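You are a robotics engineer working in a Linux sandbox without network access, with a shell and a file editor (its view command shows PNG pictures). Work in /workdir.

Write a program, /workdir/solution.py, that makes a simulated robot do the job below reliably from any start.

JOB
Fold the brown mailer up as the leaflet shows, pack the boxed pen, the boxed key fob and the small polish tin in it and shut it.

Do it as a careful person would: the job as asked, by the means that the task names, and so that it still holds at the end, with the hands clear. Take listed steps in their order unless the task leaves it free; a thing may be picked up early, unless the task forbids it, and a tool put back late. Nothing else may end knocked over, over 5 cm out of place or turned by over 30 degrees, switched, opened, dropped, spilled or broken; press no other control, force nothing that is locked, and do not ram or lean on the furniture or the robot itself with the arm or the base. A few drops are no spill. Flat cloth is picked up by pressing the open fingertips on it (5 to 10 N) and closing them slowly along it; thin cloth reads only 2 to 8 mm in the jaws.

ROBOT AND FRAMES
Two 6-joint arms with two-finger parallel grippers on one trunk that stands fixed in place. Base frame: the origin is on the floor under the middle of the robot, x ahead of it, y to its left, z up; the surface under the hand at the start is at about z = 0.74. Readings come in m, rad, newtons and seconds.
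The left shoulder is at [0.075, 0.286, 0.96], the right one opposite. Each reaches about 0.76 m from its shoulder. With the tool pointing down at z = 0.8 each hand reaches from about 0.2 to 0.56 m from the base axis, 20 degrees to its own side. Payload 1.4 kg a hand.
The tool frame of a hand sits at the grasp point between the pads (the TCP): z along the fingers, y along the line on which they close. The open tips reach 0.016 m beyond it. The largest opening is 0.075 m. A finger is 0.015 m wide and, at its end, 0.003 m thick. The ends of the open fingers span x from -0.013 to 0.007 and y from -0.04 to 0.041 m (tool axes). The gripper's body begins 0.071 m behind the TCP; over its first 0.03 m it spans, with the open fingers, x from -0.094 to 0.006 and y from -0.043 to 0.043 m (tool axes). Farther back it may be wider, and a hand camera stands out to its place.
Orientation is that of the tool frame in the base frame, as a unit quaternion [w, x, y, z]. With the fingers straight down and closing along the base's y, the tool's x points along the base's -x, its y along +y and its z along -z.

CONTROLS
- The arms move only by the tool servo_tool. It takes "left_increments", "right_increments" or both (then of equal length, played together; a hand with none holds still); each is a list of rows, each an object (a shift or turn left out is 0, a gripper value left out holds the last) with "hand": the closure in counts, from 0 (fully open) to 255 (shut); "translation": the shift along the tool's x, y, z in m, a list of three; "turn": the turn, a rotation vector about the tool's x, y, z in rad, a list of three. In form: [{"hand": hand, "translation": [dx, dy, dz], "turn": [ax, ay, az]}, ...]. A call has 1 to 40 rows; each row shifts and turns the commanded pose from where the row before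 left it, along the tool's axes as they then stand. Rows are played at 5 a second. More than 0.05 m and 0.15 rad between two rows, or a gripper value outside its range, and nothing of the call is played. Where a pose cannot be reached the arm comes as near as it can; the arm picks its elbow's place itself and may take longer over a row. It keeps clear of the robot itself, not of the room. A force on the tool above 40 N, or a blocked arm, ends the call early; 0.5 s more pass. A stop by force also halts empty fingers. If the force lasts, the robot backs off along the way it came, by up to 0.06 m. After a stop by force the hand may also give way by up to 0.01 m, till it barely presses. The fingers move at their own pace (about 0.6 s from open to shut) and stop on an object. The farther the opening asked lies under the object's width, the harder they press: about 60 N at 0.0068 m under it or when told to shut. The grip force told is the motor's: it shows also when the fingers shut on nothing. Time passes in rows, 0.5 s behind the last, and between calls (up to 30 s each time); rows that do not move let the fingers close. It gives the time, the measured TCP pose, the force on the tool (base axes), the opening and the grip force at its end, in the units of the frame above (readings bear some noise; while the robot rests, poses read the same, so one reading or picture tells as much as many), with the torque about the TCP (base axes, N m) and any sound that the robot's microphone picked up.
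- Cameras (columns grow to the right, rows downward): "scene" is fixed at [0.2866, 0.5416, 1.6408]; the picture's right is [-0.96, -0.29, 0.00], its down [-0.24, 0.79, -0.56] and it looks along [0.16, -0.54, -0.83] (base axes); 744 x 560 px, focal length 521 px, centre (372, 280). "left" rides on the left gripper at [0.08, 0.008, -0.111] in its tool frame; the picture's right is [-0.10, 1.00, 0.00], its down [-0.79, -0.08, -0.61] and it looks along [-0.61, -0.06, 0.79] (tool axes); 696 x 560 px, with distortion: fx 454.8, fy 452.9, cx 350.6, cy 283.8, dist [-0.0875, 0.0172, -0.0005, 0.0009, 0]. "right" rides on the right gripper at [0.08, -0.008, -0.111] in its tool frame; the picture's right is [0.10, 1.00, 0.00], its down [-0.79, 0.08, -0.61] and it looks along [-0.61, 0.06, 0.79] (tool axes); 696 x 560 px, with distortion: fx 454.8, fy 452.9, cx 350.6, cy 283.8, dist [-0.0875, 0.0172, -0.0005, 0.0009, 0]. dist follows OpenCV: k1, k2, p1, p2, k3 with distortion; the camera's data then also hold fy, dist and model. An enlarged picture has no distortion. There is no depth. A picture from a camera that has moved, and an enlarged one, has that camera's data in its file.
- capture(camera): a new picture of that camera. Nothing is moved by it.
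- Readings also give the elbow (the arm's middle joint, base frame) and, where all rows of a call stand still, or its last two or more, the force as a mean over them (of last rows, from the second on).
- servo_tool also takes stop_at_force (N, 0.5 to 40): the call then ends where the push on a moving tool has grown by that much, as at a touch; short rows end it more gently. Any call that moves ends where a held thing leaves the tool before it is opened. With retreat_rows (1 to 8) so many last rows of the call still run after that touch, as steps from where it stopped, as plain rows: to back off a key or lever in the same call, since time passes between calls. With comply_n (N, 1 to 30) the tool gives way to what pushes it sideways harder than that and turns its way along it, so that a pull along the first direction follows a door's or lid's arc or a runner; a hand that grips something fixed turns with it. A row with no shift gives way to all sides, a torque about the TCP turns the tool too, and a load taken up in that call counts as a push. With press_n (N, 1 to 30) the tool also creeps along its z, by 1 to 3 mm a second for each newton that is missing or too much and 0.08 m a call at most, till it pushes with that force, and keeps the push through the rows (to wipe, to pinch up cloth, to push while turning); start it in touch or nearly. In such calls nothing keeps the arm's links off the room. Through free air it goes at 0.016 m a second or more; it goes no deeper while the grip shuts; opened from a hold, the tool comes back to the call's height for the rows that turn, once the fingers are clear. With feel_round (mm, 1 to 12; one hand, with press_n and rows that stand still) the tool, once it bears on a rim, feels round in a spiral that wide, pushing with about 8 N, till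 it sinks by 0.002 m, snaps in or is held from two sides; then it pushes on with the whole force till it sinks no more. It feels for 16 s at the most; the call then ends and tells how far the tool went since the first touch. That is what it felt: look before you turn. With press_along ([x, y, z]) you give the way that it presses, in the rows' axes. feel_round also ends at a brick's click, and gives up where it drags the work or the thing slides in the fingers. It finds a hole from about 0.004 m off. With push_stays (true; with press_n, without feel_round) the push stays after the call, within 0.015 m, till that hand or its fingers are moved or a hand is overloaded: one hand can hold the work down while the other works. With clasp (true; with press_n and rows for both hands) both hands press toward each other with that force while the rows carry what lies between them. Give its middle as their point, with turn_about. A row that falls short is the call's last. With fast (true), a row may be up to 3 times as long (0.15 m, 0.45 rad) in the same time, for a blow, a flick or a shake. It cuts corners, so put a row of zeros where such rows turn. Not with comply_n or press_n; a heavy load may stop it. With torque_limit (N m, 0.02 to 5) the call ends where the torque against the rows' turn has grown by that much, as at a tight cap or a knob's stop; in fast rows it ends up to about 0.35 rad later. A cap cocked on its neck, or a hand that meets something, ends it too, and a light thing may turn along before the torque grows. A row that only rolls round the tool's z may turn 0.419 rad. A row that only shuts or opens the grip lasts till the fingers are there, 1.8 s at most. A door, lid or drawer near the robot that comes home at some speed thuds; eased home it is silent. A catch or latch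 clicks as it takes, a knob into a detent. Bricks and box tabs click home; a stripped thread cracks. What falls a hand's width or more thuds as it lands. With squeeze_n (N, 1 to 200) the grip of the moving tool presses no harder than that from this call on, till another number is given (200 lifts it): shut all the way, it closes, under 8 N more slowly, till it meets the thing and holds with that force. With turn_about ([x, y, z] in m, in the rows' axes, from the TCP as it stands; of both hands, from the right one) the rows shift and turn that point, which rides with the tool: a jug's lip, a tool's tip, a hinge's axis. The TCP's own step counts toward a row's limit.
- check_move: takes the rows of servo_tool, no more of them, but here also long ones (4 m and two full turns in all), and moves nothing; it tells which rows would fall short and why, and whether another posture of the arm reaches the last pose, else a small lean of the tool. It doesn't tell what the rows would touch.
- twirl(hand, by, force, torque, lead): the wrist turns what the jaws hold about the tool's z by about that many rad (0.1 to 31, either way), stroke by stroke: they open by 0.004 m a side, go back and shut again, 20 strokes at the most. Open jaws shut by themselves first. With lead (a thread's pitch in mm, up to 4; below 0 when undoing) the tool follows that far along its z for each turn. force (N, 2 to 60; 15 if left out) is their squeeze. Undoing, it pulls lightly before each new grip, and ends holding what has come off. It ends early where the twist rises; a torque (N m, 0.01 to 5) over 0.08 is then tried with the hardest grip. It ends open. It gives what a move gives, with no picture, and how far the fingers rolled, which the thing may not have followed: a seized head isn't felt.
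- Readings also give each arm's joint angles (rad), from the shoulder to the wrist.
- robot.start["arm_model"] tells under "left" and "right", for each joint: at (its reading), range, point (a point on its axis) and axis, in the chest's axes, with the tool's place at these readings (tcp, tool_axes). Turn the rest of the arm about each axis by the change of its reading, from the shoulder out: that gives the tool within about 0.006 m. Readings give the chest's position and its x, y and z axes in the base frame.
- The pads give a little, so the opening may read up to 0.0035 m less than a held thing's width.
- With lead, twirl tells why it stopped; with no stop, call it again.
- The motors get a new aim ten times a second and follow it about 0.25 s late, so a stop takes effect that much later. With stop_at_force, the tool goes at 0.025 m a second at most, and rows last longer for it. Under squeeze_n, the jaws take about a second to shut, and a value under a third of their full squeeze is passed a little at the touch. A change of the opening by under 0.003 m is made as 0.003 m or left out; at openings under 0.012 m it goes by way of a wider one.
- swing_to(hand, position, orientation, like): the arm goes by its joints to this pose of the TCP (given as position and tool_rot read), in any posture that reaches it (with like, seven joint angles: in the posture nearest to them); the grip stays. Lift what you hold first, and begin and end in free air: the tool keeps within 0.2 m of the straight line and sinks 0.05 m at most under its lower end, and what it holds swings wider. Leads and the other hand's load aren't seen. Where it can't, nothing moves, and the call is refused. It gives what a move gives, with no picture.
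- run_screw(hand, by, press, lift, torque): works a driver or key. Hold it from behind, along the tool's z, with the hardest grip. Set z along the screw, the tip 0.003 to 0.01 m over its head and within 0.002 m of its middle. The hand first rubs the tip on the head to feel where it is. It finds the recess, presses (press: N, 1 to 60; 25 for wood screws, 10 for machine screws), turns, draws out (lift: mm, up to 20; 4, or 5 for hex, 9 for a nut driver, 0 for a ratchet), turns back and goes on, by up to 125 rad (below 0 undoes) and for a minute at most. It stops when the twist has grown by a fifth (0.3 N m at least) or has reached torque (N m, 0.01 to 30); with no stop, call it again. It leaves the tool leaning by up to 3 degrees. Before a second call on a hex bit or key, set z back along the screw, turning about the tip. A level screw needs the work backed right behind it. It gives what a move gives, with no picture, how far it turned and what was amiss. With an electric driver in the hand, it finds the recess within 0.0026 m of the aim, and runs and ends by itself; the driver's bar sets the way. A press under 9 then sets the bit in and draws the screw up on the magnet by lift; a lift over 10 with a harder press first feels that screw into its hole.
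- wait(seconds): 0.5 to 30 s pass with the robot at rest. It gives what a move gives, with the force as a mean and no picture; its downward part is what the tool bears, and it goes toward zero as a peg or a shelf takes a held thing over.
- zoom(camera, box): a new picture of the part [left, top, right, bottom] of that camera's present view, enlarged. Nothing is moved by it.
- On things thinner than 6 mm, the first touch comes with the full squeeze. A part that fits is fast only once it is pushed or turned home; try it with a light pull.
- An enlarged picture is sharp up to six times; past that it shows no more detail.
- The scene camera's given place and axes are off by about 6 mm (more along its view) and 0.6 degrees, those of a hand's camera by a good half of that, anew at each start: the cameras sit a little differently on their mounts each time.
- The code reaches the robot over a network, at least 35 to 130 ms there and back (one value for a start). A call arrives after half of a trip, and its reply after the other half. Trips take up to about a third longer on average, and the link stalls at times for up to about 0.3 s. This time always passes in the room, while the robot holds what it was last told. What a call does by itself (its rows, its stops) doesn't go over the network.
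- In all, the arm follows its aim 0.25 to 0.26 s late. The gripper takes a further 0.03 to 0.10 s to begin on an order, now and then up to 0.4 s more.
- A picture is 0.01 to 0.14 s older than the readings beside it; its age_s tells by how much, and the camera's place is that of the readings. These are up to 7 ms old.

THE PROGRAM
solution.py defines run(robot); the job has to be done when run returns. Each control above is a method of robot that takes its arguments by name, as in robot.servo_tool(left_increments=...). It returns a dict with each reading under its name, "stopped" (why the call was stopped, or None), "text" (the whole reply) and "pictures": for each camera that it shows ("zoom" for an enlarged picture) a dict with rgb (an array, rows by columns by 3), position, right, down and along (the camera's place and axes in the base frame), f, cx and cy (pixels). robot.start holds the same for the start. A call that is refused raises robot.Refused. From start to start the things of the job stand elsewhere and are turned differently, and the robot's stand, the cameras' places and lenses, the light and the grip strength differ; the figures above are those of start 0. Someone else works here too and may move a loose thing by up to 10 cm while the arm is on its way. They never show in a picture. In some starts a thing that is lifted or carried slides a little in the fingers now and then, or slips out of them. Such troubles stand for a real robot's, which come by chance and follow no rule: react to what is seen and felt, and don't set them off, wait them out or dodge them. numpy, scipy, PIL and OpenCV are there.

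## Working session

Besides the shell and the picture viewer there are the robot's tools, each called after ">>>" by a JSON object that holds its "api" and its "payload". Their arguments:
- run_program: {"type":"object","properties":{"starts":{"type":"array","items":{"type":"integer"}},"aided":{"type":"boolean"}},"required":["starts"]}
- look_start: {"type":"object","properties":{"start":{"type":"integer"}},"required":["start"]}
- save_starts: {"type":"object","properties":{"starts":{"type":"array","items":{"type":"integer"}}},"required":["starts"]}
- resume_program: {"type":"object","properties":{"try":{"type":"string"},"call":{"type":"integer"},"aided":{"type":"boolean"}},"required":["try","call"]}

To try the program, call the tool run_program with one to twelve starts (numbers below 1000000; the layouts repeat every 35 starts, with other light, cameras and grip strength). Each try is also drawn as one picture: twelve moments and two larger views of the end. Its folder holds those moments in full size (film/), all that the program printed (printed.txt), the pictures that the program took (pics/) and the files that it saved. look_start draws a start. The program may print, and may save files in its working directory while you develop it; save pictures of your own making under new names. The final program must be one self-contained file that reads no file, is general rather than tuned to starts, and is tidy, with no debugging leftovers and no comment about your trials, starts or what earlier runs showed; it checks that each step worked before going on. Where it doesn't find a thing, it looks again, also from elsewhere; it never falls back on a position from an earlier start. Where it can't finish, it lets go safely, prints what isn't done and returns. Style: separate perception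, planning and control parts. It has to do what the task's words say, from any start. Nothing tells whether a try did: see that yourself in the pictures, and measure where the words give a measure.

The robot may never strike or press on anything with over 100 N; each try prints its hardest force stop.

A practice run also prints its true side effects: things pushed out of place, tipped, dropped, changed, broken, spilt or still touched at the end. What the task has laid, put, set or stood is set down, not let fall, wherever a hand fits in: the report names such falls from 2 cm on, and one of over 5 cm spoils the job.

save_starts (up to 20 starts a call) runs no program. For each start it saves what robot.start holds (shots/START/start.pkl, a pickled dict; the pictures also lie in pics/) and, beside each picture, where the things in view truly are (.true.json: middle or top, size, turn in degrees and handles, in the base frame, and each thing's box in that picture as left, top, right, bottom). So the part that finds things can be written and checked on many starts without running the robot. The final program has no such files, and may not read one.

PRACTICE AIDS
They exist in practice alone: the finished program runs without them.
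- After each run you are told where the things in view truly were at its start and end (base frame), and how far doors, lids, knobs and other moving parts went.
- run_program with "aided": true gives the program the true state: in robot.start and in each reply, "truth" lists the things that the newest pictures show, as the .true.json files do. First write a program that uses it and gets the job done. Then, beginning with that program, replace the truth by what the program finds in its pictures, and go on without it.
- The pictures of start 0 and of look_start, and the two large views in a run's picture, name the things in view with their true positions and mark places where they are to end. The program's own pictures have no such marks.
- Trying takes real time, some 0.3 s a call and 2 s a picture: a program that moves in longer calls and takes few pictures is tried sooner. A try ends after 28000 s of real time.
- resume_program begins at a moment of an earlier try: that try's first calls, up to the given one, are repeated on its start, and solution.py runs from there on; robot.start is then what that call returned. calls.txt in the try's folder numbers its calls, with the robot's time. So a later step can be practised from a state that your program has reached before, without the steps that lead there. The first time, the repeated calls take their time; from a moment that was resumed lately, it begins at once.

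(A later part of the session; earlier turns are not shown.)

```bash
cd /workdir; cat dev/lab.py dev/vis.py src/see.py dev/dry.py dev/feas.py dev/layouts.py last.sh; cat /tmp/feas2.txt; ps aux | grep feas
```

```text
import sys,pickle,traceback,functools,time
sys.path.insert(0,'/workdir/src');sys.path.insert(0,'/workdir/dev')
from job import *
np.set_printoptions(precision=1,suppress=True,linewidth=220)
SHORT={n:''.join(w[0] for w in n.split()).upper()+('g' if 'wing' in n else '') for n in PANELS}
NAMES={'pen':'boxed pen','fob':'boxed key fob','tin':'small polish tin'}
JOBS=[];MID={n:np.r_[(p.outline.max(0)+p.outline.min(0))/2,CARD/2] for n,p in PANELS.items()}
class Spy:
    "counts calls and keeps the truth"
    def __init__(s,robot,n=0,truth=None):
        s.robot=robot;s.n=n;s.truth=truth or {};s.start=robot.start;s.Refused=robot.Refused;s.note(robot.start)
    def note(s,r):
        s.clock=r.get('clock',s.__dict__.get('clock',0));s.fresh=set()
        for t in r.get('truth') or []: k=t['name'].replace('brown mailer ','');s.truth[k]=t;s.fresh.add(k)
        hid=[n for n in PANELS if n not in s.fresh and n!='floor' and s.fresh&set(carried(n))]
        if hid and 'brown mailer' in s.fresh:
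            m=s.truth['brown mailer'];P=pose(rot(Z,(m['yaw']+90)*DEG),np.array(m['centre'])-[0,0,CARD/2]);F={n:s.truth.get(n,{}).get('now',0) for n in PANELS}
            def f(x):
                fr=panel_frames({**F,**dict(zip(hid,x))})
                return np.r_[np.ravel([apply(P@fr[n],MID[n])-s.truth[n]['centre'] for n in s.fresh&PANELS.keys()])*1e3,(x-[F[n] for n in hid])*.01]
            for n,a in zip(hid,least_squares(f,[F[n]+1. for n in hid]).x): s.truth.setdefault(n,{})['now']=a
    def __getattr__(s,name):
        def f(**kw):
            s.n+=1;r=getattr(s.robot,name)(**kw);s.note(r);s.last=r
            for ln in str(r.get('text','')).split('\n'):
                if any(k in ln.lower() for k in ('sound','click','heard','microphone','thud')): print('   SOUND',s.n,ln[:200],'|',r.get('heard'))
            for k,v in r.items():
                if v and ('out of reach' in k or k=='stopped'): print('   !!',s.n,k,str(v)[:300])
            return r
        return f
class Lab(Job):
    @property
    def spy(s): return s.body.robot
    def tplace(s):
        t=s.spy.truth['brown mailer'];return on_table(*t['centre'][:2],(t['yaw']+90)*DEG)
    def state(s):
        t=s.spy.truth;m=t['brown mailer']
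        return '(%.3f %.3f %.3f y%d t%d) '%(*m['centre'],m['yaw']+90,m['tilt'])+' '.join('%s%s%.0f'%(SHORT[n],'=' if n in s.spy.fresh else '~',t[n]['now']) for n in PANELS if n in t and abs(t[n]['now'])>1.5)
    def note(s,tag,move=None):
        e=''
        if move is not None:
            a=s.arms[move.hand];e=s.world.place[:3,:3].T@(apply(a.tool,Z*TIP)-apply(a.goal,Z*TIP))*1e3
            e='%s F%s k%.1f'%(e,s.world.place[:3,:3].T@a.felt(),getattr(move,'stiffer',0))
        print(' ',tag,s.spy.n,'%.0fs'%s.spy.clock,e,s.state())
    def sync(s,cam='scene',take=True):
        if cam: s.body.look(cam)
        if cam!='scene': s.body.look('scene')
        if not take: return
        t=s.spy.truth
        for n in PANELS:
            if n in t: s.world.folds[n]=t[n]['now']
        P=s.tplace();D=inv(s.world.place)@P@s.fix
        if np.abs(D[:2,3]).max()>.0015 or abs(heading(D))>1.1*DEG: s.world.place=P@s.fix
        if 'order board' in t:
            b=t['order board'];s.world.things['board']=Slab.block(on_table(*b['centre'][:2],b['yaw']*DEG),*BOARD)
        for k,n in NAMES.items():
            if n in s.spy.fresh: s.world.things[k]=Slab.item(k,pose(rot(Z,t[n]['yaw']*DEG),np.array(t[n]['centre'])-[0,0,.008]))
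    def items(s):
        t=s.spy.truth
        for k,n in NAMES.items(): print('    ',k,apply(inv(s.tplace()),t[n]['centre'])*1e3,(t[n]['yaw']-heading(s.tplace())/DEG).round(),t[n].get('tilt'),n in s.spy.fresh)
    def begin(s):
        JOBS.append(s)
        v=View(s.spy.start['pictures']['scene']);s.world.place=M=find_blank(v)[0]
        s.world.things['leaflet']=backdrop(s.world)
        for h in HANDS: s.park(h)
        s.world.place=s.tplace();s.fix=np.eye(4)
        Pc=apply(inv(v.T)@M,[.09,0,0]);c=v.px(Pc);r=v.f[0]*.28/Pc[2]
        v=s.body.zoom('scene',np.clip([c[0]-r*1.33,c[1]-r,c[0]+r*1.33,c[1]+r],0,[v.w,v.h,v.w,v.h]))
        s.sync()
        for h in HANDS: s.calibrate(h)
        s.sync();print(s.spy.truth.keys()-PANELS.keys())
    def save(s,name):
        spy=s.spy;s.body.robot=None;pickle.dump((s.__dict__,spy.n,spy.truth),open(f'ck_{name}.pkl','wb'));s.body.robot=spy;print('CK',name,spy.n)
    def tell(s,m,merit=None):
        if m is None: print('NO MOVE');raise Trouble('no move')
        if not hasattr(m,'turn'): print(type(m).__name__,m.hand,{k:getattr(m,k) for k in m.varied if np.size(getattr(m,k))<4},merit);return
        R=s.world.place[:3,:3].T@m.turn
        print(type(m).__name__,m.hand,getattr(m,'name',''),'%.0f'%getattr(m,'end',0),'z',R[:,2]*10,'x',R[:,0]*10,'spot',m.spot*1e3,'f%.2f'%np.linalg.norm(getattr(m,'follow',0)),'' if merit is None else '%.2f'%merit)
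def restore(robot,path,cls=Lab):
    d,n,truth=pickle.load(open('/workdir/runs/'+path,'rb'));j=cls.__new__(cls);j.__dict__.update(d);j.body.robot=Spy(robot,n,truth);j.body.__dict__.setdefault('clicks',0);JOBS.append(j);return j
def quiet(f):
    @functools.wraps(f)
    def g(robot):
        out=sys.stdout;sys.stdout=open('log.txt','w',buffering=1);t=time.time()
        try: f(robot)
        except Exception as e:
            for j in JOBS[-1:]: j.save('fail')
            print(''.join(traceback.format_exception(e)[-4:])[-900:]);out.write('EXC '+repr(e)[:200]+'\n')
        finally: print('real %.0f'%(time.time()-t));sys.stdout=out
    return g
def load(path):
    d,n,truth=pickle.load(open('/workdir/runs/'+path,'rb'));j=Lab.__new__(Lab);j.__dict__.update(d);j.truth=truth;return j
def why(move,n=3,others=None):
    "the limiting item of the best candidates"
    h=move.hand;st=move.stations();ch=st[0].world.chains[h];sol=[ch.solve(s.tools) for s in st];mg=np.min([m for q,m in sol],0)
    me=rate(h,st,others);print('cands',len(mg),'reachable',(mg>.05).sum(),'ok',(me>GOOD_ENOUGH).sum())
    for k in np.argsort(-np.where(mg>.05,2+me,mg))[:n]:
        items=[]
        for i,s in enumerate(st):
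            sp=s.spheres(h,k);touch,reach=s.contact+((),.02)[len(s.contact):]
            D={name:sl.distance(sp)-RADII for name,sl in s.world.slabs().items()};D['table']=sp[:,2]-TABLE-RADII;D['stand']=STAND.distance(sp)-RADII+(DEPTHS<-.5)
            for name,d in D.items():
                if name in touch: d=np.where(DEPTHS>TIP-reach,d+1,d)
                items.append((d.min(),i,name,DEPTHS[d.argmin()]))
        R=st[-1].world.place[:3,:3].T@st[0].tools[k][:3,:3];w=min(items)
        print('  merit %.2f margin %.2f z'%(me[k],mg[k]),R[:,2]*10,'x',R[:,0]*10,'%.4f st%d %s depth %.3f'%w)
import numpy as np,cv2
from kin import *
from model import *
FLAT_P,FLAT_N=flat_edges()
class View:
    def __init__(s,pic):
        s.T=pose(np.linalg.svd(np.c_[pic['right'],pic['down'],pic['along']])[0]@np.linalg.svd(np.c_[pic['right'],pic['down'],pic['along']])[2],pic['position'])
        s.f=np.array([pic['f'],pic.get('fy',pic['f'])]);s.c=np.array([pic['cx'],pic['cy']])-.5
        rgb=np.ascontiguousarray(pic['rgb'])
        s.valid=np.ones(rgb.shape[:2],np.uint8)
        if pic.get('dist') is not None and np.any(pic['dist']):
            K=np.array([[s.f[0],0,s.c[0]],[0,s.f[1],s.c[1]],[0,0,1]])
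            rgb=cv2.undistort(rgb,K,np.asarray(pic['dist'],float))
        s.rgb=rgb;s.h,s.w=rgb.shape[:2]
        x=cv2.GaussianBlur(rgb.astype(np.float32),(0,0),.8);s.x=x
        s.F=x[...,0]-x[...,2]
        g=cv2.GaussianBlur(x,(0,0),1.2)
        dark=((g.max(2)<110)&(g[...,0]-g[...,2]<.16*g.max(2)+4)).astype(np.uint8)
        s.dark=cv2.morphologyEx(dark,cv2.MORPH_OPEN,np.ones((9,9),np.uint8))
        s.hidden=cv2.dilate(s.dark,np.ones((11,11),np.uint8))
        s.hidden[:3]=s.hidden[-3:]=1;s.hidden[:,:3]=s.hidden[:,-3:]=1
    def px(s,Pc): return Pc[...,:2]/np.maximum(Pc[...,2:],1e-3)*s.f+s.c
    def at(s,img,p,border=0):
        p=np.asarray(p,np.float32);sh=p.shape[:-1]
        if p.ndim==2: p=p[None]
        o=cv2.remap(img,p[...,0].copy(),p[...,1].copy(),cv2.INTER_LINEAR,borderMode=cv2.BORDER_CONSTANT,borderValue=border)
        return o.reshape(sh+img.shape[2:])
def small(x): return pose(rot(x[3:6]),x[:3])
def fit_flat(v,C,coarse=True,ranges=(14,9,6,4,3,3),sig=(.012,.08)):
    """C: camera pose in the blank's frame; returns the refined pose, information, rms, count"""
    C0=C.copy()
    if coarse:
        Fb=cv2.GaussianBlur(np.where(v.dark>0,0,v.F).astype(np.float32),(0,0),4);ok=1-cv2.dilate(v.dark,np.ones((21,21),np.uint8))
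        gx=np.clip(cv2.Sobel(Fb,cv2.CV_32F,1,0)/8,-5,5)*ok;gy=np.clip(cv2.Sobel(Fb,cv2.CV_32F,0,1)/8,-5,5)*ok
        best=(-1e9,C)
        sh=np.arange(-72,73,4);S=np.stack(np.meshgrid(sh,sh),-1).reshape(-1,1,2)
        for roll in np.radians([-6,-4,-2,0,2,4,6]):
            Cr=C0@pose(rz(roll));Pc=app(inv(Cr),FLAT_P);p=v.px(Pc);n=v.px(app(inv(Cr),FLAT_P+FLAT_N*1e-3))-p
            k=(Pc[:,2]>.03)&(p[:,0]>-40)&(p[:,0]<v.w+40)&(p[:,1]>-40)&(p[:,1]<v.h+40)
            p=p[k];n=n[k]/np.linalg.norm(n[k],axis=1)[:,None]
            sc=-(v.at(gx,p+S)*n[:,0]+v.at(gy,p+S)*n[:,1]).sum(1);i=sc.argmax()
            if sc[i]>best[0]: best=(sc[i],Cr@pose(rot([S[i,0,1]/v.f[1],-S[i,0,0]/v.f[0],0])))
        C=best[1]
    W0=np.diag([1/sig[0]**2]*3+[1/sig[1]**2]*3)
    tang=np.c_[-FLAT_N[:,1],FLAT_N[:,0],FLAT_N[:,2]]
    for rg in ranges:
        Pc=app(inv(C),FLAT_P);p=v.px(Pc);t=v.px(app(inv(C),FLAT_P+tang*1e-3))-p
        n=np.c_[t[:,1],-t[:,0]];n/=np.linalg.norm(n,axis=1)[:,None]+1e-9
        n*=np.sign(((v.px(app(inv(C),FLAT_P+FLAT_N*1e-3))-p)*n).sum(1))[:,None]
        k=(Pc[:,2]>.03)&(v.at(v.hidden,p,1)==0)
        if k.sum()<12: return C,np.zeros((6,6)),9,0,0
        Pc=Pc[k];p=p[k];n=n[k]
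        d=np.arange(-rg-1,rg+1.01,.5);q=p[:,None]+d[None,:,None]*n[:,None]
        f=v.at(v.F,q);g=(f[:,:-4]-f[:,4:])*(v.at(v.hidden,q,1)[:,2:-2]==0);d=d[2:-2]
        i=np.clip((g*np.exp(-.5*(d/(rg*1.2))**2)).argmax(1),1,len(d)-2);r=np.arange(len(i))
        a,b,c=g[r,i-1],g[r,i],g[r,i+1];off=d[i]+.5*np.clip(.5*(a-c)/np.minimum(a-2*b+c,-1e-6),-1,1)
        good=b>8
        z=Pc[:,2];J3=np.c_[n[:,0]*v.f[0]/z,n[:,1]*v.f[1]/z,-(n[:,0]*v.f[0]*Pc[:,0]+n[:,1]*v.f[1]*Pc[:,1])/z**2]
        J=np.c_[-J3,np.cross(J3,Pc)]
        D=inv(C0)@C;x0=np.r_[D[:3,3],rotvec(D[:3,:3])];x=np.zeros(6)
        for it in range(6):
            e=off-J@x;w=good/(1+(e/max(rg/4,.7))**2)**2/max(rg/3,1)**2/2
            Hh=J.T@(J*w[:,None]);x=np.linalg.solve(Hh+W0,J.T@(w*off)-W0@x0)
        C=C@small(x)
    e=off-J@x;inl=good&(np.abs(e)<1.5)
    return C,Hh,float(np.sqrt(np.mean(e[inl]**2))) if inl.any() else 9,int(inl.sum()),inl.mean()
def draw_flat(v,C):
    im=v.rgb.copy();Pc=app(inv(C),FLAT_P)
    for p in v.px(Pc[Pc[:,2]>.02]): cv2.circle(im,tuple(int(round(a*8)) for a in np.clip(p,-9e3,9e3)),10,(0,255,255),-1,cv2.LINE_AA,3)
    return im
def mount(h):
    g=1 if h=='left' else -1
    z=unit([-.6092,-.0595*g,.7908]);x=unit([-.0975*g,.9952,0])
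    return pose(frame(z,x=x),[.0805,.0078*g,-.111])
APEX=np.array([.0068,.0388,.0145])
def find_tips(views,h):
    """pixel places of the two open fingertips"""
    v=views[0];g=np.mean([w.x.max(2) for w in views],0);out=[]
    for s in(-1,1):
        p=v.px(app(inv(mount(h)),APEX*[1,s,1])).round().astype(int)
        roi=g[p[1]-40:p[1]+110,p[0]-70:p[0]+70]
        body=np.median(roi[120:145,70+s*30-5:70+s*30+5]);bg=np.median(roi[:12])
        if bg<body*1.4: return None
        m=(roi<(body+bg)/2).astype(np.uint8);m=cv2.morphologyEx(m,cv2.MORPH_OPEN,np.ones((3,3),np.uint8))
        n,lab=cv2.connectedComponents(m);k=lab[135,70+s*30]
        if k==0: return None
        m=lab==k;top=np.nonzero(m.any(1))[0][0]
        if top<3: return None
        x0=int(np.nonzero(m[top:top+3])[1].mean())
        if not 12<x0<128: return None
        sub=roi[top-3:top+6,x0-11:x0+12];bg=np.median(roi[max(top-7,0):top-2,x0-11:x0+12]);body=roi[top+5:top+9,x0-3:x0+4].min()
        a=np.clip((bg-sub)/(bg-body)*1.3-.15,0,1);wd=a.sum(1)
        cum=np.r_[0,np.cumsum(wd)];y=np.interp(12,cum,np.arange(len(cum)))-.5-2.3
        if not 25<cum[-1]<90: return None
        r=int(round(y+2));x=(a[max(r-1,0):r+2].sum(0)*np.arange(23)).sum()/a[max(r-1,0):r+2].sum()
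        out.append([p[0]-70+x0-11+x,p[1]-40+top-3+y])
    return np.array(out)
def fit_mount(v,tips,h):
    X=mount(h);P=APEX*[[1,-1,1],[1,1,1]];sg=np.r_[[.003]*3,[.005]*3];x=np.zeros(6)
    f=lambda x:(v.px(app(inv(X@small(x*sg)),P))-tips).ravel()/.5
    for _ in range(3):
        e=f(x);J=np.array([(f(x+1e-3*d)-e)/1e-3 for d in np.eye(6)]).T
        x=x-np.linalg.solve(J.T@J+np.eye(6),J.T@e+x)
    return X@small(x*sg)
def plane_pose(x,y,yaw): return pose(rz(yaw),[x,y,TABLE])
def find_blank(v,C=None):
    """search the table top for the flat blank; returns its pose"""
    C=v.T if C is None else C
    s=.005;X,Y=np.meshgrid(np.arange(-.15,1.05,s),np.arange(-.55,.95,s),indexing='ij')
    p=v.px(app(inv(C),np.stack([X,Y,0*X+TABLE+TH],-1)))
    x=v.at(cv2.GaussianBlur(v.x,(0,0),1.),p);c=(x[...,0]-x[...,2])/(x.sum(2)+30)
    ok=(x.sum(2)>120)
    n=150;best=(-1e9,)
    gx=np.clip(cv2.Sobel(c,cv2.CV_32F,0,1),-.2,.2);gy=np.clip(cv2.Sobel(c,cv2.CV_32F,1,0),-.2,.2)
    ok=cv2.erode(ok.astype(np.uint8),np.ones((3,3)));gx=cv2.GaussianBlur(gx*ok,(0,0),1);gy=cv2.GaussianBlur(gy*ok,(0,0),1)
    for a in np.radians(np.arange(-90,91,2.)):
        R=rz(a);P=np.round(FLAT_P@R.T/s).astype(int)+n//2;N=FLAT_N@R.T
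        tx=np.zeros((n,n),np.float32);ty=tx.copy();np.add.at(tx,(P[:,0],P[:,1]),-N[:,0]);np.add.at(ty,(P[:,0],P[:,1]),-N[:,1])
        sc=cv2.matchTemplate(gx,tx,cv2.TM_CCORR)+cv2.matchTemplate(gy,ty,cv2.TM_CCORR);i,j=np.unravel_index(sc.argmax(),sc.shape)
        if sc[i,j]>best[0]: best=(sc[i,j],plane_pose(X[i+n//2,0],Y[0,j+n//2],a))
    return best[1],best[0]
from box import *
import sys; sys.path.insert(0,'/workdir/dev')
from vis import View, mount as camera_mount
"runs solution.run against an ideal robot, to catch errors before a real try"
import sys,os,numpy as np,pickle;sys.path.insert(0,'/workdir');sys.path.insert(0,'/workdir/dev')
os.makedirs('/tmp/dry',exist_ok=True);os.chdir('/tmp/dry')
import lab;from lab import *
class R:
    start={};Refused=KeyError
def send(s,aims,widths=(),**o):
    s.robot.n+=1;s.robot.clock+=.5+.2*len(next(iter(aims.values())))
    for h in aims:
        a=s.arms[h]
        if h in dict(widths): a.opening=a.width=dict(widths)[h][-1]
        m=min(a.chain.solve(a.goal)[1],1)
        if m<0: print('UNREACH',h,m)
def send2(s,*a,**k):
    send(s,*a,**k);s.clicks+=1
Body.send=send2;Arm.tool=property(lambda s:s.goal);Body.look=lambda s,c:None;Body.zoom=lambda s,c,b:None;Body.call=lambda s,*a,**k:{};Body.drive=lambda s,*a,**k:{}
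Lab.sync=(lambda f:lambda s,*a,**k:None if 'pen' in s.world.things or 'fob' in s.world.things or not hasattr(s,'fix') else (setattr(s.spy,'fresh',set(NAMES.values())),f(s)))(Lab.sync);Lab.note=lambda s,*a,**k:None
import solution;solution.run(R());print(open('log.txt').read()[-int(sys.argv[1]) if len(sys.argv)>1 else -2500:])
import os;os.environ['OMP_NUM_THREADS']=os.environ['OPENBLAS_NUM_THREADS']='1'
import sys;sys.path.insert(0,'/workdir/dev')
from lab import *
from multiprocessing import Pool
W={'back wall':78,'front wall':80,'lid':8}
E={**W,**{f'{s} {e} ear':85 for s in HANDS for e in('back','front')}}
def side(s,a,b=0,c=0): return {f'{s} outer wall':a,f'{s} wall top':b,f'{s} inner wall':c}
T={**E,'back wall':89,'front wall':89,**side('left',90,89,91),**side('right',90,89,91)}
P={**T,'lid':-22,'tuck flap':55,'left lid wing':96,'right lid wing':96}
def pair(opts): return max(best_pair(m,Press(OTHER[m.hand],m.worlds(),sp))[2] for m,sp in opts)
def clamped(m): return best_pair(m,Clamp(OTHER[m.hand],m.worlds()))[2]
def rk(w):
    try: rocking_moves(w);return .9
    except Trouble: return -1
def put(w,n): return best([Put('right',w,n,PITCHES)])[1]
wm=lambda n,p=154:lambda w:pair(wall_moves(w,n,p))
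STEPS={'Bs':({},wm('back wall')),'Bh':({'back wall':5},wm('back wall')),'Bd':({'back wall':33},wm('back wall')),
'Rk':({'back wall':33},rk),'Fh':({**W,'front wall':11},wm('front wall')),'Fd':({**W,'front wall':44},wm('front wall')),
**{s[0].upper()+e[0]:(W,lambda w,n=f'{s} {e} ear':pair(ear_moves(w,n,154))) for s in HANDS for e in('back','front')}}
for s in HANDS[::-1]:
    n=f'{s} outer wall';k=s[0].upper()
    STEPS[k+'s']=(E,wm(n,110));STEPS[k+'h']=({**E,**side(s,0,16)},wm(n,110))
    STEPS[k+'r']=({**E,**side(s,45,18),**side(OTHER[s],45,18)},lambda w,s=s:pair([(Roll(s,w),FLOOR_SPOTS)]))
    STEPS[k+'w']=(T,lambda w,s=s:clamped(Wing(s,w)))
STEPS['Fl']=(T,lambda w:clamped(Flap('left',w)));STEPS['Pp']=(P,lambda w:put(w,'pen'));STEPS['Pf']=(P,lambda w:put(w,'fob'));STEPS['Sh']=(P,lambda w:best([Shut('left',w)])[1])
def cell(a):
    (x,y,yaw),keys=a;out=[];ts=[]
    for k in keys:
        w=World();w.place=on_table(x,y,yaw*DEG);w.folds.update(STEPS[k][0]);t=time.time();out.append(STEPS[k][1](w));ts.append(time.time()-t)
    return out,ts
if __name__=='__main__':
    keys=sys.argv[1].split(',') if sys.argv[1]!='all' else list(STEPS);xs,ys,yaws=map(eval,sys.argv[2:5])
    cells=[(x,y,a) for y in ys for a in yaws for x in xs];print(' '*15+' '.join(keys));TS=[]
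    with Pool(2) as p:
        for c,(o,ts) in zip(cells,p.imap(cell,[(c,keys) for c in cells])): TS.append(ts);print('%.2f %.2f %3d  '%c,' '.join(' .' if v<-.9 else '%2d'%int(max(v,0)*10) for v in o),flush=True)
    print('time',np.mean(TS,0))
import sys,json,glob;sys.path.insert(0,'/workdir/dev')
from lab import *
def layout(n):
    t={}
    for f in glob.glob(f'/workdir/shots/{n}/pics/*.true.json'):
        d=json.load(open(f));d=d if isinstance(d,list) else d.get('things',d)
        for e in d: t[e['name']]=e
    return t
NAMES={'pen':'boxed pen','fob':'boxed key fob','tin':'small polish tin'}
def true_things(t):
    T={k:Slab.item(k,pose(rot(Z,t[n]['yaw']*DEG),np.array(t[n]['centre'])-[0,0,.008])) for k,n in NAMES.items() if n in t}
    return T
def layout_world(n):
    t=layout(n);m=t['brown mailer'];w=World();w.place=on_table(*m['centre'][:2],(m['yaw']+90)*DEG);w.things=true_things(t)
    ref=layout(17);R=true_things(ref);b=ref['order board'];D=w.things['pen'].frame@inv(R['pen'].frame)
    w.things['board']=Slab.block(D@on_table(*b['centre'][:2],b['yaw']*DEG),*BOARD)
    if 'tin' not in w.things: w.things['tin']=Slab.item('tin',D@R['tin'].frame)
    w.things['leaflet']=backdrop(w);return w
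if __name__=='__main__':
  for n in range(23):
    t=layout(n);m=t['brown mailer'];b=t.get('order board')
    w=World();w.place=on_table(*m['centre'][:2],(m['yaw']+90)*DEG)
    s='%2d m %.2f %.2f %3d far %.2f'%(n,*m['centre'][:2],m['yaw']+90,outline_of(w)[:,0].max())
    if b:
        C=apply(on_table(*b['centre'][:2],b['yaw']*DEG),[(x,y,0) for x in(-.065,.065) for y in(-.125,.125)]);k=C[:,1].argmax()
        s+='  board %.2f %.2f %4d  x %.2f..%.2f  leftmost %.2f %.2f'%(*b['centre'][:2],b['yaw'],C[:,0].min(),C[:,0].max(),*C[k,:2])
    print(s)
#!/bin/bash
d=$(ls -d /workdir/runs/* | tail -1); echo $d; cat $d/log.txt
               Bd Rk Fh Fd Lb Lf Rb Rf
0.39 0.14 -30    0  9  6  5  .  6  4  1
0.43 0.14 -30    .  9  5  6  .  5  2  4
0.47 0.14 -30    .  9  6  6  .  5  2  5
0.39 0.14 -15    3  9  6  5  2  5  5  4
0.43 0.14 -15    0  9  6  6  .  5  4  5
0.47 0.14 -15    .  9  6  6  .  5  4  4
0.39 0.14   0    4  9  4  6  4  5  4  5
0.43 0.14   0    4  9  5  6  3  5  4  5
0.47 0.14   0    0  9  6  6  1  6  3  5
0.39 0.14  15    3  9  5  5  5  5  4  5
agent    12058  0.0  0.1   5260  4176 ?        S    19:06   0:00 sh -c python3 dev/feas.py Bs,Bh,Rs,Rh,Rr,Ls,Lh,Lr,Rw,Lw,Fl,Pp,Pf,Sh "[.33,.37,.41,.45]" "[.14,.20,.26,.32]" "range(-45,61,15)" > /tmp/feas1.txt; python3 dev/feas.py Bd,Rk,Fh,Fd,Lb,Lf,Rb,Rf "[.39,.43,.47]" "[.14,.21,.28]" "range(-30,46,15)" > /tmp/feas2.txt
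agent    12269  0.0  0.0   4320  2584 ?        S    19:16   0:00 grep feas
```

View /workdir/start0/pics/000_scene.png

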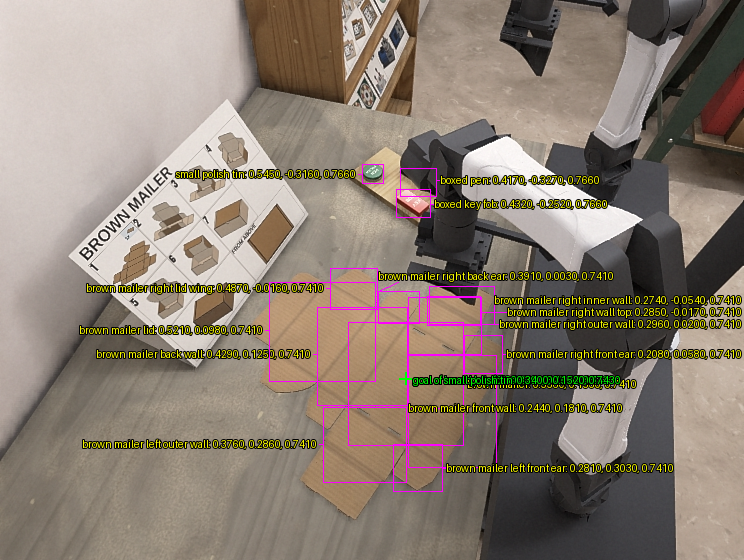

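```bash
cd /workdir; cat /tmp/feas1.txt; python3 dev/layouts.py; cat dev/model.py | head -70; ls runs | tail -5; ls runs/085_start17 runs/085_start17/pics | head -40
```

```text
               Bs Bh Rs Rh Rr Ls Lh Lr Rw Lw Fl Pp Pf Sh
0.33 0.14 -45    .  .  .  .  . 13  .  .  .  .  .  4  7  7
0.37 0.14 -45    .  .  .  .  . 12  .  6  1  .  .  4  8  7
0.41 0.14 -45    .  .  .  .  . 10  .  8  3  .  .  4  6  7
0.45 0.14 -45    .  . 10  .  .  .  .  8  3  .  .  4  5  5
0.33 0.14 -30    .  .  .  .  . 12  .  .  1  .  0  4  8  6
0.37 0.14 -30    .  .  9  .  . 12  .  8  3  .  .  4  8  7
0.41 0.14 -30    .  . 12  .  . 12  .  8  3  .  .  4  6  4
0.45 0.14 -30    .  . 12  3  8 11  .  8  4  .  .  4  6  .
0.33 0.14 -15    .  1  8  .  . 12  .  .  3  .  2  4  8  8
0.37 0.14 -15    .  .  9  2  . 12  .  8  4  .  3  4  8  8
0.41 0.14 -15    .  . 11  5  9 12  .  9  5  .  4  4  7  5
0.45 0.14 -15    .  . 11  4  9 12  .  9  5  .  .  4  6  .
0.33 0.14   0   11  7 10  .  . 11  2  .  .  .  3  4  8  8
0.37 0.14   0    7  3 11  4  7 12  .  .  4  3  5  4  8  8
0.41 0.14   0    .  . 12  4  9 12  .  8  6  4  6  4  8  7
0.45 0.14   0    .  . 11  5  9 11  .  8  5  2  5  4  6  5
0.33 0.14  15   12  6 12  .  .  .  .  .  .  3  5  4  8  8
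0.37 0.14  15   10  6 12  .  8  .  2  .  .  7  6  4  8  8
0.41 0.14  15    6  6 11  2  9 11  4  8  2  7  6  4  8  7
0.45 0.14  15    .  . 11  3  9 12  4  9  2  7  5  4  6  7
0.33 0.14  30   13  6 12  .  5  .  .  .  .  5  6  4  8  8
0.37 0.14  30   13  6 12  .  7  .  .  .  .  5  6  4  8  8
0.41 0.14  30   11  7 12  4  8  .  .  .  .  4  6  4  8  8
0.45 0.14  30    .  6  8  4  8 11  .  9  .  3  5  4  7  7
0.33 0.14  45   13  6 11  .  .  .  .  .  .  .  6  4  8  8
0.37 0.14  45   13  6 11  .  8  .  .  .  .  .  6  4  8  8
0.41 0.14  45   13  7  .  .  8  .  .  .  .  2  6  4  7  8
0.45 0.14  45   12  7  .  .  8  9  .  7  .  3  6  4  6  7
0.33 0.14  60   13  4  .  .  .  .  .  .  .  .  6  4  8  8
0.37 0.14  60   13  7  .  .  8  .  .  .  .  .  6  4  8  8
0.41 0.14  60   13  7  .  .  3  .  .  .  .  .  6  4  7  8
0.45 0.14  60   13  7  .  .  .  .  .  2  .  .  6  4  7  8
0.33 0.20 -45    .  .  .  .  . 12  .  .  .  .  .  4  7  8
0.37 0.20 -45    .  .  .  .  . 11  .  .  3  .  .  4  4  8
0.41 0.20 -45    .  .  .  .  .  8  .  5  3  .  .  4  4  7
0.45 0.20 -45    .  .  .  .  .  .  .  .  3  .  .  3  3  7
0.33 0.20 -30    .  .  .  .  . 13  .  .  3  .  .  4  7  7
0.37 0.20 -30    .  .  8  .  . 12  .  8  3  .  .  4  5  8
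0.41 0.20 -30    .  .  9  .  . 12  .  7  3  .  .  4  5  8
0.45 0.20 -30    .  .  8  .  3  9  .  6  5  .  .  4  2  5
0.33 0.20 -15    .  . 10  .  . 12  .  .  3  .  .  4  6  7
0.37 0.20 -15    .  . 10  4  . 12  .  8  5  .  2  4  7  8
0.41 0.20 -15    .  . 11  4  9 12  .  7  5  .  3  4  6  7
0.45 0.20 -15    .  .  9  3  8 11  .  7  6  .  .  5  4  .
0.33 0.20   0   11  6 10  .  . 11  2  .  .  .  3  4  8  8
0.37 0.20   0    .  . 11  4  8 12  .  .  5  1  5  4  6  7
0.41 0.20   0    .  . 11  5  9 11  .  8  7  0  6  4  6  7
0.45 0.20   0    .  .  7  4  9 10  .  6  7  .  4  4  6  5
0.33 0.20  15   12  7 11  .  .  .  .  .  .  3  5  4  7  8
0.37 0.20  15   10  6 11  3  8  7  2  .  .  5  6  4  6  8
0.41 0.20  15    5  3 10  4  9 10  4  7  4  5  6  4  6  8
0.45 0.20  15    .  .  .  4  9  9  .  6  4  5  6  5  6  7
0.33 0.20  30   13  6 11  .  5  .  .  .  .  7  6  4  7  8
0.37 0.20  30   12  6 10  4  7  .  .  .  .  7  6  4  6  8
0.41 0.20  30    9  6  .  4  8  .  .  .  .  7  6  4  6  8
0.45 0.20  30    .  6  .  4  8  9  .  8  .  5  6  5  5  7
0.33 0.20  45   13  6 11  .  6  .  .  .  .  .  6  4  7  8
0.37 0.20  45   13  6  .  5  8  .  .  .  .  4  6  4  7  8
0.41 0.20  45   12  7  .  .  8  .  .  .  .  1  6  5  6  8
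0.45 0.20  45   11  6  .  .  5  6  .  6  .  3  6  2  2  7
0.33 0.20  60   13  4  .  .  6  .  .  .  .  .  6  4  7  8
0.37 0.20  60   13  7  .  .  5  .  .  .  .  .  6  4  6  8
0.41 0.20  60   13  7  .  .  .  .  .  .  .  .  6  5  4  8
0.45 0.20  60   13  7  .  .  .  .  .  .  .  1  6  2  3  8
0.33 0.26 -45    .  .  .  .  .  9  .  .  .  .  .  3  .  8
0.37 0.26 -45    .  .  .  .  .  9  .  .  3  .  .  2  2  8
0.41 0.26 -45    .  .  .  .  .  8  .  .  4  .  .  .  .  8
0.45 0.26 -45    .  .  .  .  .  .  .  .  5  .  .  .  .  7
0.33 0.26 -30    .  .  .  .  .  9  .  .  3  .  .  4  2  8
0.37 0.26 -30    .  .  .  .  .  9  .  .  5  .  .  3  3  8
0.41 0.26 -30    .  .  .  .  .  9  .  .  5  .  .  3  3  7
0.45 0.26 -30    .  .  .  .  .  .  .  .  5  .  .  2  .  7
0.33 0.26 -15    .  .  7  .  . 11  .  .  4  .  .  4  5  8
0.37 0.26 -15    .  .  8  .  . 10  .  4  5  .  .  4  2  7
0.41 0.26 -15    .  .  8  .  3  9  .  4  6  .  .  5  2  7
0.45 0.26 -15    .  .  .  .  .  4  .  .  7  .  .  3  2  4
0.33 0.26   0    8  4  8  .  .  9  2  .  .  .  .  4  6  8
0.37 0.26   0    .  .  7  2  8 10  .  .  5  .  3  5  4  7
0.41 0.26   0    .  .  .  .  9  9  .  5  7  .  5  4  4  7
0.45 0.26   0    .  .  .  .  6  6  .  4  7  .  2  3  3  2
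0.33 0.26  15   12  7  9  1  .  .  .  .  .  2  5  4  6  8
0.37 0.26  15    9  5  .  3  8  7  .  .  .  2  6  5  6  8
0.41 0.26  15    .  .  .  .  9  7  .  4  4  2  6  5  3  7
0.45 0.26  15    .  .  .  .  8  6  .  .  .  2  6  3  .  7
0.33 0.26  30   13  7  5  2  5  .  .  .  .  5  6  4  6  8
0.37 0.26  30   11  7  .  4  7  .  .  .  .  6  6  5  5  8
0.41 0.26  30    9  6  .  .  8  3  .  .  .  7  6  3  2  8
0.45 0.26  30    .  2  .  .  6  .  .  .  .  6  6  .  .  7
0.33 0.26  45   13  6  .  3  5  .  .  .  .  .  6  5  6  8
0.37 0.26  45   13  6  .  4  8  .  .  .  .  5  6  3  3  8
0.41 0.26  45   12  6  .  .  7  .  .  .  .  5  6  .  .  8
0.45 0.26  45    8  6  .  .  .  .  .  .  .  5  6  .  .  8
0.33 0.26  60   13  4  .  .  5  .  .  .  .  .  6  4  2  8
0.37 0.26  60   13  6  .  .  .  .  .  .  .  .  6  .  .  8
0.41 0.26  60   12  7  .  .  .  .  .  .  .  .  6  .  .  8
0.45 0.26  60   12  7  .  .  .  .  .  .  .  3  5  .  .  8
0.33 0.32 -45    6  .  .  .  .  6  .  .  .  .  .  .  .  8
0.37 0.32 -45    .  .  .  .  .  .  .  .  5  .  .  .  .  8
0.41 0.32 -45    .  .  .  .  .  .  .  .  5  .  .  .  .  8
0.45 0.32 -45    .  .  .  .  .  .  .  .  5  .  .  .  .  8
0.33 0.32 -30    .  .  .  .  .  6  .  .  5  .  .  .  .  8
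0.37 0.32 -30    .  .  .  .  .  .  .  .  5  .  .  .  .  8
0.41 0.32 -30    .  .  .  .  .  .  .  .  5  .  .  .  .  8
0.45 0.32 -30    .  .  .  .  .  .  .  .  7  .  .  .  .  7
0.33 0.32 -15    .  .  .  .  .  8  .  .  4  .  .  2  2  8
0.37 0.32 -15    .  .  .  .  .  .  .  .  7  .  .  .  .  8
0.41 0.32 -15    .  .  .  .  .  .  .  .  7  .  .  .  .  7
0.45 0.32 -15    .  .  .  .  .  .  .  .  7  .  .  .  .  6
0.33 0.32   0    .  .  .  .  .  5  .  .  .  .  .  3  2  8
0.37 0.32   0    .  .  .  .  .  4  .  .  5  .  .  3  .  7
0.41 0.32   0    .  .  .  .  .  .  .  .  7  .  2  .  .  7
0.45 0.32   0    .  .  .  .  .  .  .  .  6  .  .  .  .  2
0.33 0.32  15    8  5  .  .  4  .  .  .  .  0  4  3  2  8
0.37 0.32  15    .  .  .  .  5  5  .  .  .  .  6  2  .  7
0.41 0.32  15    .  .  .  .  .  .  .  .  3  .  6  .  .  8
0.45 0.32  15    .  .  .  .  .  .  .  .  .  .  3  .  .  5
0.33 0.32  30   10  7  .  .  5  .  .  .  .  3  6  3  2  8
0.37 0.32  30   10  6  .  .  5  .  .  .  .  4  6  .  .  8
0.41 0.32  30    5  3  .  .  .  .  .  .  .  4  6  .  .  8
0.45 0.32  30    .  .  .  .  .  .  .  .  .  3  5  .  .  7
0.33 0.32  45   11  6  .  .  6  .  .  .  .  .  6  .  .  8
0.37 0.32  45   11  6  .  .  .  .  .  .  .  3  6  .  .  8
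0.41 0.32  45    9  6  .  .  .  .  .  .  .  5  5  .  .  8
0.45 0.32  45    5  4  .  .  .  .  .  .  .  4  4  .  .  7
0.33 0.32  60   11  5  .  .  .  .  .  .  .  .  6  .  .  8
0.37 0.32  60   11  6  .  .  .  .  .  .  .  .  5  .  .  8
0.41 0.32  60   11  6  .  .  .  .  .  .  .  1  4  .  .  8
0.45 0.32  60    8  4  .  .  .  .  .  .  .  .  .  .  .  8
time [0.4 0.7 0.3 0.7 0.6 0.4 0.9 0.5 0.1 0.1 0.1 0.1 1.2 0.1]
 0 m 0.34 0.15 -17 far 0.66
 1 m 0.49 0.28   3 far 0.80
 2 m 0.33 0.16  19 far 0.65
 3 m 0.41 0.23  31 far 0.71
 4 m 0.36 0.26  12 far 0.68
 5 m 0.37 0.10  12 far 0.69
 6 m 0.38 0.27 -33 far 0.68
 7 m 0.44 0.24 -24 far 0.76
 8 m 0.41 0.24 -20 far 0.73
 9 m 0.39 0.12  27 far 0.70
10 m 0.47 0.27 -14 far 0.79  board 0.54 -0.09  -76  x 0.40..0.68  leftmost 0.65 0.00
11 m 0.36 0.24  -8 far 0.69  board 0.42 -0.15   64  x 0.28..0.56  leftmost 0.34 -0.04
12 m 0.37 0.26 -31 far 0.68
13 m 0.41 0.25  10 far 0.73
14 m 0.38 0.24  16 far 0.71
15 m 0.41 0.17 -20 far 0.73
16 m 0.39 0.24  23 far 0.71
17 m 0.34 0.09  21 far 0.66  board 0.36 -0.27 -139  x 0.23..0.50  leftmost 0.33 -0.13
18 m 0.43 0.18 -21 far 0.75
19 m 0.42 0.20 -25 far 0.73
20 m 0.33 0.14 -35 far 0.63  board 0.39 -0.22  -84  x 0.26..0.52  leftmost 0.51 -0.14
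21 m 0.45 0.24   0 far 0.76  board 0.49 -0.22   28  x 0.37..0.61  leftmost 0.49 -0.08
22 m 0.36 0.38 -19 far 0.68  board 0.50 -0.11  130  x 0.36..0.63  leftmost 0.55 0.02
import numpy as np
from kin import *
TH=0.003; TABLE=0.74
def _mirror(half): return half+[(u,-v) for u,v in half[::-1]]
def _panels():
    """name: (parent, point on hinge, hinge axis, outline) in the flat blank: u to the lid, v to the left"""
    P={'floor':(None,None,None,_mirror([(-.0614,.1034),(.0614,.1034)]))}
    notch=[(-.1315+.011*np.sin(a),.011*np.cos(a)) for a in (0,.52,1.05)]
    P['front']=('floor',(-.0614,0),(0,1,0),_mirror(notch[::-1]+[(-.1315,.0998),(-.0614,.0998)])+[(-.1205,0)])
    P['back']=('floor',(.0614,0),(0,-1,0),_mirror([(.0614,.0998),(.1327,.0998)]))
    P['lid']=('back',(.1327,0),(0,-1,0),_mirror([(.1327,.0924),(.2513,.0924)]))
    P['tuck']=('lid',(.2513,0),(0,-1,0),_mirror([(.2513,.0874)]+[(.293+.023*np.sin(a),.0644+.023*np.cos(a)) for a in np.linspace(0,np.pi/2,5)]))
    ear=[(.0647,.0998),(.0647,.153),(.0683,.1568),(.114,.1568),(.1273,.1323),(.130,.0998)]
    wing=[(.135,.0924),(.136,.1005),(.140,.110),(.147,.1205),(.156,.1312),(.183,.1535),(.2223,.1535),(.2443,.0924)]
    for s,g in (('L',1),('R',-1)):
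        f=lambda pts,k=1:[(k*u,g*v) for u,v in pts]
        ax=(g,0,0)
        P['fear'+s]=('front',(0,g*.0998),ax,f(ear,-1))
        P['bear'+s]=('back',(0,g*.0998),ax,f(ear))
        P['wing'+s]=('lid',(0,g*.0924),ax,f(wing))
        P['outer'+s]=('floor',(0,g*.1034),ax,f([(-.0625,.1034),(-.0625,.1742),(.0625,.1742),(.0625,.1034)]))
        P['top'+s]=('outer'+s,(0,g*.1742),ax,f([(-.0585,.1742),(-.0585,.181),(.0585,.181),(.0585,.1742)]))
        P['inner'+s]=('top'+s,(0,g*.181),ax,f([(-.0585,.181),(-.0553,.249),(.0553,.249),(.0585,.181)]))
    out={}
    for n,(par,h,ax,poly) in P.items():
        poly=np.array(poly,float)
        if np.sum(poly[:,0]*np.roll(poly[:,1],-1)-poly[:,1]*np.roll(poly[:,0],-1))<0: poly=poly[::-1]
        out[n]=(par,None if h is None else np.array([h[0],h[1],TH/2]),ax,poly)
    return out
PANELS=_panels()
SLOTS=[np.array([(a*.0193,g*.0943),(a*.045,g*.0943),(a*.045,g*.099),(a*.0193,g*.099)]) for a in (1,-1) for g in (1,-1)]
def panel_poses(ang):
    T={}
    for n,(par,h,ax,_) in PANELS.items():
        if par is None: T[n]=np.eye(4);continue
        R=axrot(ax,np.radians(ang.get(n,0.)));T[n]=T[par]@pose(R,h-R@h)
    return T
def inside(poly,p):
    a=poly[None];b=np.roll(poly,-1,0)[None];x=p[:,None,0];y=p[:,None,1]
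    c=((a[...,1]>y)!=(b[...,1]>y))&(x<a[...,0]+(y-a[...,1])*(b[...,0]-a[...,0])/(b[...,1]-a[...,1]+1e-12))
    return c.sum(1)%2==1
def edge_samples(poly,gap=.005,trim=.0015):
    pts=[];nrm=[]
    for a,b in zip(poly,np.roll(poly,-1,0)):
        L=np.linalg.norm(b-a)
        if L<2*trim+.001: continue
        d=(b-a)/L;n=max(1,int(L/gap))
        for t in trim+(np.arange(n)+.5)/n*(L-2*trim): pts.append(a+d*t);nrm.append((d[1],-d[0]))
    return np.array(pts),np.array(nrm)
def flat_edges():
    pts=[];nrm=[]
    for n,(_,_,_,poly) in PANELS.items():
        p,q=edge_samples(poly);keep=np.ones(len(p),bool)
        for m,(_,_,_,o) in PANELS.items():
            if m!=n: keep&=~inside(o,p+q*.0008)
        if n.startswith('inner'): keep&=~((np.abs(p[:,1])>.248)&(np.abs(p[:,0])>.019)&(np.abs(p[:,0])<.046))
        pts.append(p[keep]);nrm.append(q[keep])
    for s in SLOTS:
        p,q=edge_samples(s,.004,.001);q=q*np.sign(((s.mean(0)-p)*q).sum(1))[:,None];pts.append(p);nrm.append(q)
    p=np.concatenate(pts);q=np.concatenate(nrm)
    return np.c_[p,np.full(len(p),TH)],np.c_[q,np.zeros(len(q))]
081_start17
082_start17
083_start17
084_start17
085_start17
runs/085_start17:
calls.txt
ck_shut.pkl
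film
film.png
log.txt
pics
printed.txt
solution.py

runs/085_start17/pics:
774_scene.json
774_scene.png
776_left.json
776_left.png
777_scene.json
777_scene.png
781_scene.json
781_scene.png
784_scene.json
784_scene.png
787_scene.json
787_scene.png
790_scene.json
790_scene.png
794_scene.json
794_scene.png
798_scene.json
798_scene.png
802_scene.json
802_scene.png
806_scene.json
806_scene.png
808_scene.json
808_scene.png
810_scene.json
810_scene.png
813_scene.json
813_scene.png
816_scene.json
```

```bash
cd /workdir; cat /tmp/feas2.txt; ps aux | grep feas | head -3; cat solution.py; cat runs/052_start17/solution.py runs/074_start17/solution.py runs/078_start17/solution.py runs/082_start17/solution.py
```

```text
               Bd Rk Fh Fd Lb Lf Rb Rf
0.39 0.14 -30    0  9  6  5  .  6  4  1
0.43 0.14 -30    .  9  5  6  .  5  2  4
0.47 0.14 -30    .  9  6  6  .  5  2  5
0.39 0.14 -15    3  9  6  5  2  5  5  4
0.43 0.14 -15    0  9  6  6  .  5  4  5
0.47 0.14 -15    .  9  6  6  .  5  4  4
0.39 0.14   0    4  9  4  6  4  5  4  5
0.43 0.14   0    4  9  5  6  3  5  4  5
0.47 0.14   0    0  9  6  6  1  6  3  5
0.39 0.14  15    3  9  5  5  5  5  4  5
0.43 0.14  15    3  9  6  5  4  5  3  6
0.47 0.14  15    2  9  6  5  4  5  .  6
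0.39 0.14  30    .  9  6  5  5  .  .  6
0.43 0.14  30    1  9  6  5  4  4  .  6
0.47 0.14  30    3  9  6  5  5  4  .  4
0.39 0.14  45    .  9  6  4  .  .  .  3
0.43 0.14  45    .  9  7  5  5  2  .  .
0.47 0.14  45    1  9  5  5  1  3  .  .
0.39 0.21 -30    0  9  6  5  .  5  4  2
0.43 0.21 -30    .  9  6  6  .  5  4  3
0.47 0.21 -30    .  9  5  7  .  4  4  4
0.39 0.21 -15    3  9  5  6  .  4  4  4
0.43 0.21 -15    0  9  5  6  .  5  5  4
0.47 0.21 -15    .  9  6  6  .  4  4  4
0.39 0.21   0    4  9  5  6  3  5  5  5
0.43 0.21   0    4  9  6  6  2  5  4  6
agent    12058  0.0  0.1   5260  4176 ?        S    19:06   0:00 sh -c python3 dev/feas.py Bs,Bh,Rs,Rh,Rr,Ls,Lh,Lr,Rw,Lw,Fl,Pp,Pf,Sh "[.33,.37,.41,.45]" "[.14,.20,.26,.32]" "range(-45,61,15)" > /tmp/feas1.txt; python3 dev/feas.py Bd,Rk,Fh,Fd,Lb,Lf,Rb,Rf "[.39,.43,.47]" "[.14,.21,.28]" "range(-30,46,15)" > /tmp/feas2.txt
import sys; sys.path.insert(0,'/workdir/dev')
from lab import *
@quiet
def run(robot):
    j=restore(robot,'082_start17/ck_tin.pkl');w=j.world;b=j.body
    j.park('right');j.sync('left');w.folds.update({'front wall':89,'back wall':89,'lid':-22})
    note=j.note;j.note=lambda *a:(j.sync('scene',False),note(*a))
    m=j.plan(Shut('left',w.but()))
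    j.shut(m);del j.note;j.save('shut');j.sync('left');j.note('look')
import sys; sys.path.insert(0,'/workdir/dev')
from lab import *
@quiet
def run(robot):
    j=restore(robot,'051_start17/ck_LFE.pkl');w=j.world;b=j.body
    n='right outer wall'
    for k in range(4):
        m=j.brace(wall_moves(w,n,110));j.tell(m);j.fold(m);j.sync('right');j.note('side')
        if m.end>100: break
    j.save('side')
    j.roll('right');j.sync('right');j.note('rolled');j.save('roll')
import sys; sys.path.insert(0,'/workdir/dev')
from lab import *
@quiet
def run(robot):
    j=restore(robot,'052_start17/ck_side.pkl');w=j.world;b=j.body
    j.crease('left outer wall',wall_moves,38,58);j.save('sides')
    m=j.brace([(Roll('right',w.but()),FLOOR_SPOTS)]);j.tell(m);j.m=m;j.roll(m);j.save('pinched')
    j.lock(m);j.let_go();b.pinch('right',20);b.bear('right',-8*Z);j.sync();j.save('one')
    m2=j.plan(Roll('left',w.but()));j.m2=m2;j.roll(m2);j.save('pinched2');j.lock(m2)
    b.bear('right',0*Z)
    for mm in (m,m2):
        b.grip(mm.hand,.05,squeeze_n=200);b.go(mm.hand,shift(Z*.075)@mm.astride());j.park(mm.hand)
    j.sync();j.note('end');j.save('tray')
import sys; sys.path.insert(0,'/workdir/dev')
from lab import *
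@quiet
def run(robot):
    j=restore(robot,'076_start17/ck_swept.pkl');w=j.world;b=j.body;a=j.arms['left'];m=j.m2
    out=w.place[:3,1]
    b.go('left',m.astride(.004),step=.005);j.note('astride',m)
    b.grip('left',.032);j.note('32',m)
    b.settle('left',.002,3);j.note('settled',m)
    for k in range(12):
        b.pinch('left',60,12);j.note('pinch %.4f'%a.width,m)
        if a.width<.0100: break
    w.folds=m.loaded(270).folds
    j.save('pinched2')
    a.contact=HEEL
    b.bear('left',3*out);b.grip('left',.013);j.note('loose %.4f'%a.width,m)
    b.go('left',m.astride(-.002),step=.003,force=3*out);j.note('down',m)
    for f in (6,10,14,18,22,26,30,34):
        b.bear('left',3*out+f*m.thrust);j.note('press %d'%f,m)
        if b.clicks>2: break
    b.bear('left',0*Z);a.contact=Z*TIP
    b.bear('right',0*Z)
    for h in HANDS:
        b.grip(h,.05,squeeze_n=200);b.go(h,shift(Z*.075)@j.arms[h].goal);j.sync();j.park(h)
    j.sync();j.note('end');j.save('tray')
import sys; sys.path.insert(0,'/workdir/dev')
from lab import *
@quiet
def run(robot):
    j=restore(robot,'079_start17/ck_wing1.pkl');w=j.world;b=j.body;j.sync()
    m=j.plan(Flap('left',w.but()));j.fold_flap(m);j.sync('left');j.note('flap');lid=w.folds['lid'];j.save('flap')
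    j.unclamp();j.park('right');j.sync()
    m=Wing('right',w.but());m,h,s=best_pair(m,Clamp('left',m.worlds()));j.tell(m,s);j.tell(h)
    j.clamp(h);j.note('clamped',h);j.fold_wing(m);j.sync('right');j.note('wing');j.unclamp()
    for h in HANDS: j.park(h)
    j.save('flaps')
    j.sync();w.folds.update({'front wall':89,'back wall':89,'lid':lid})
    for k in ('pen','fob','tin'):
        j.pack(k);j.sync('right');j.note(k);j.items();j.save(k)
    j.park('right');j.sync('left');w.folds.update({'front wall':89,'back wall':89,'lid':lid})
    m=j.plan(Shut('left',w.but()));j.shut(m);j.save('shut');j.sync('left');j.note('look')
    j.park('left');j.sync();j.note('end')
```

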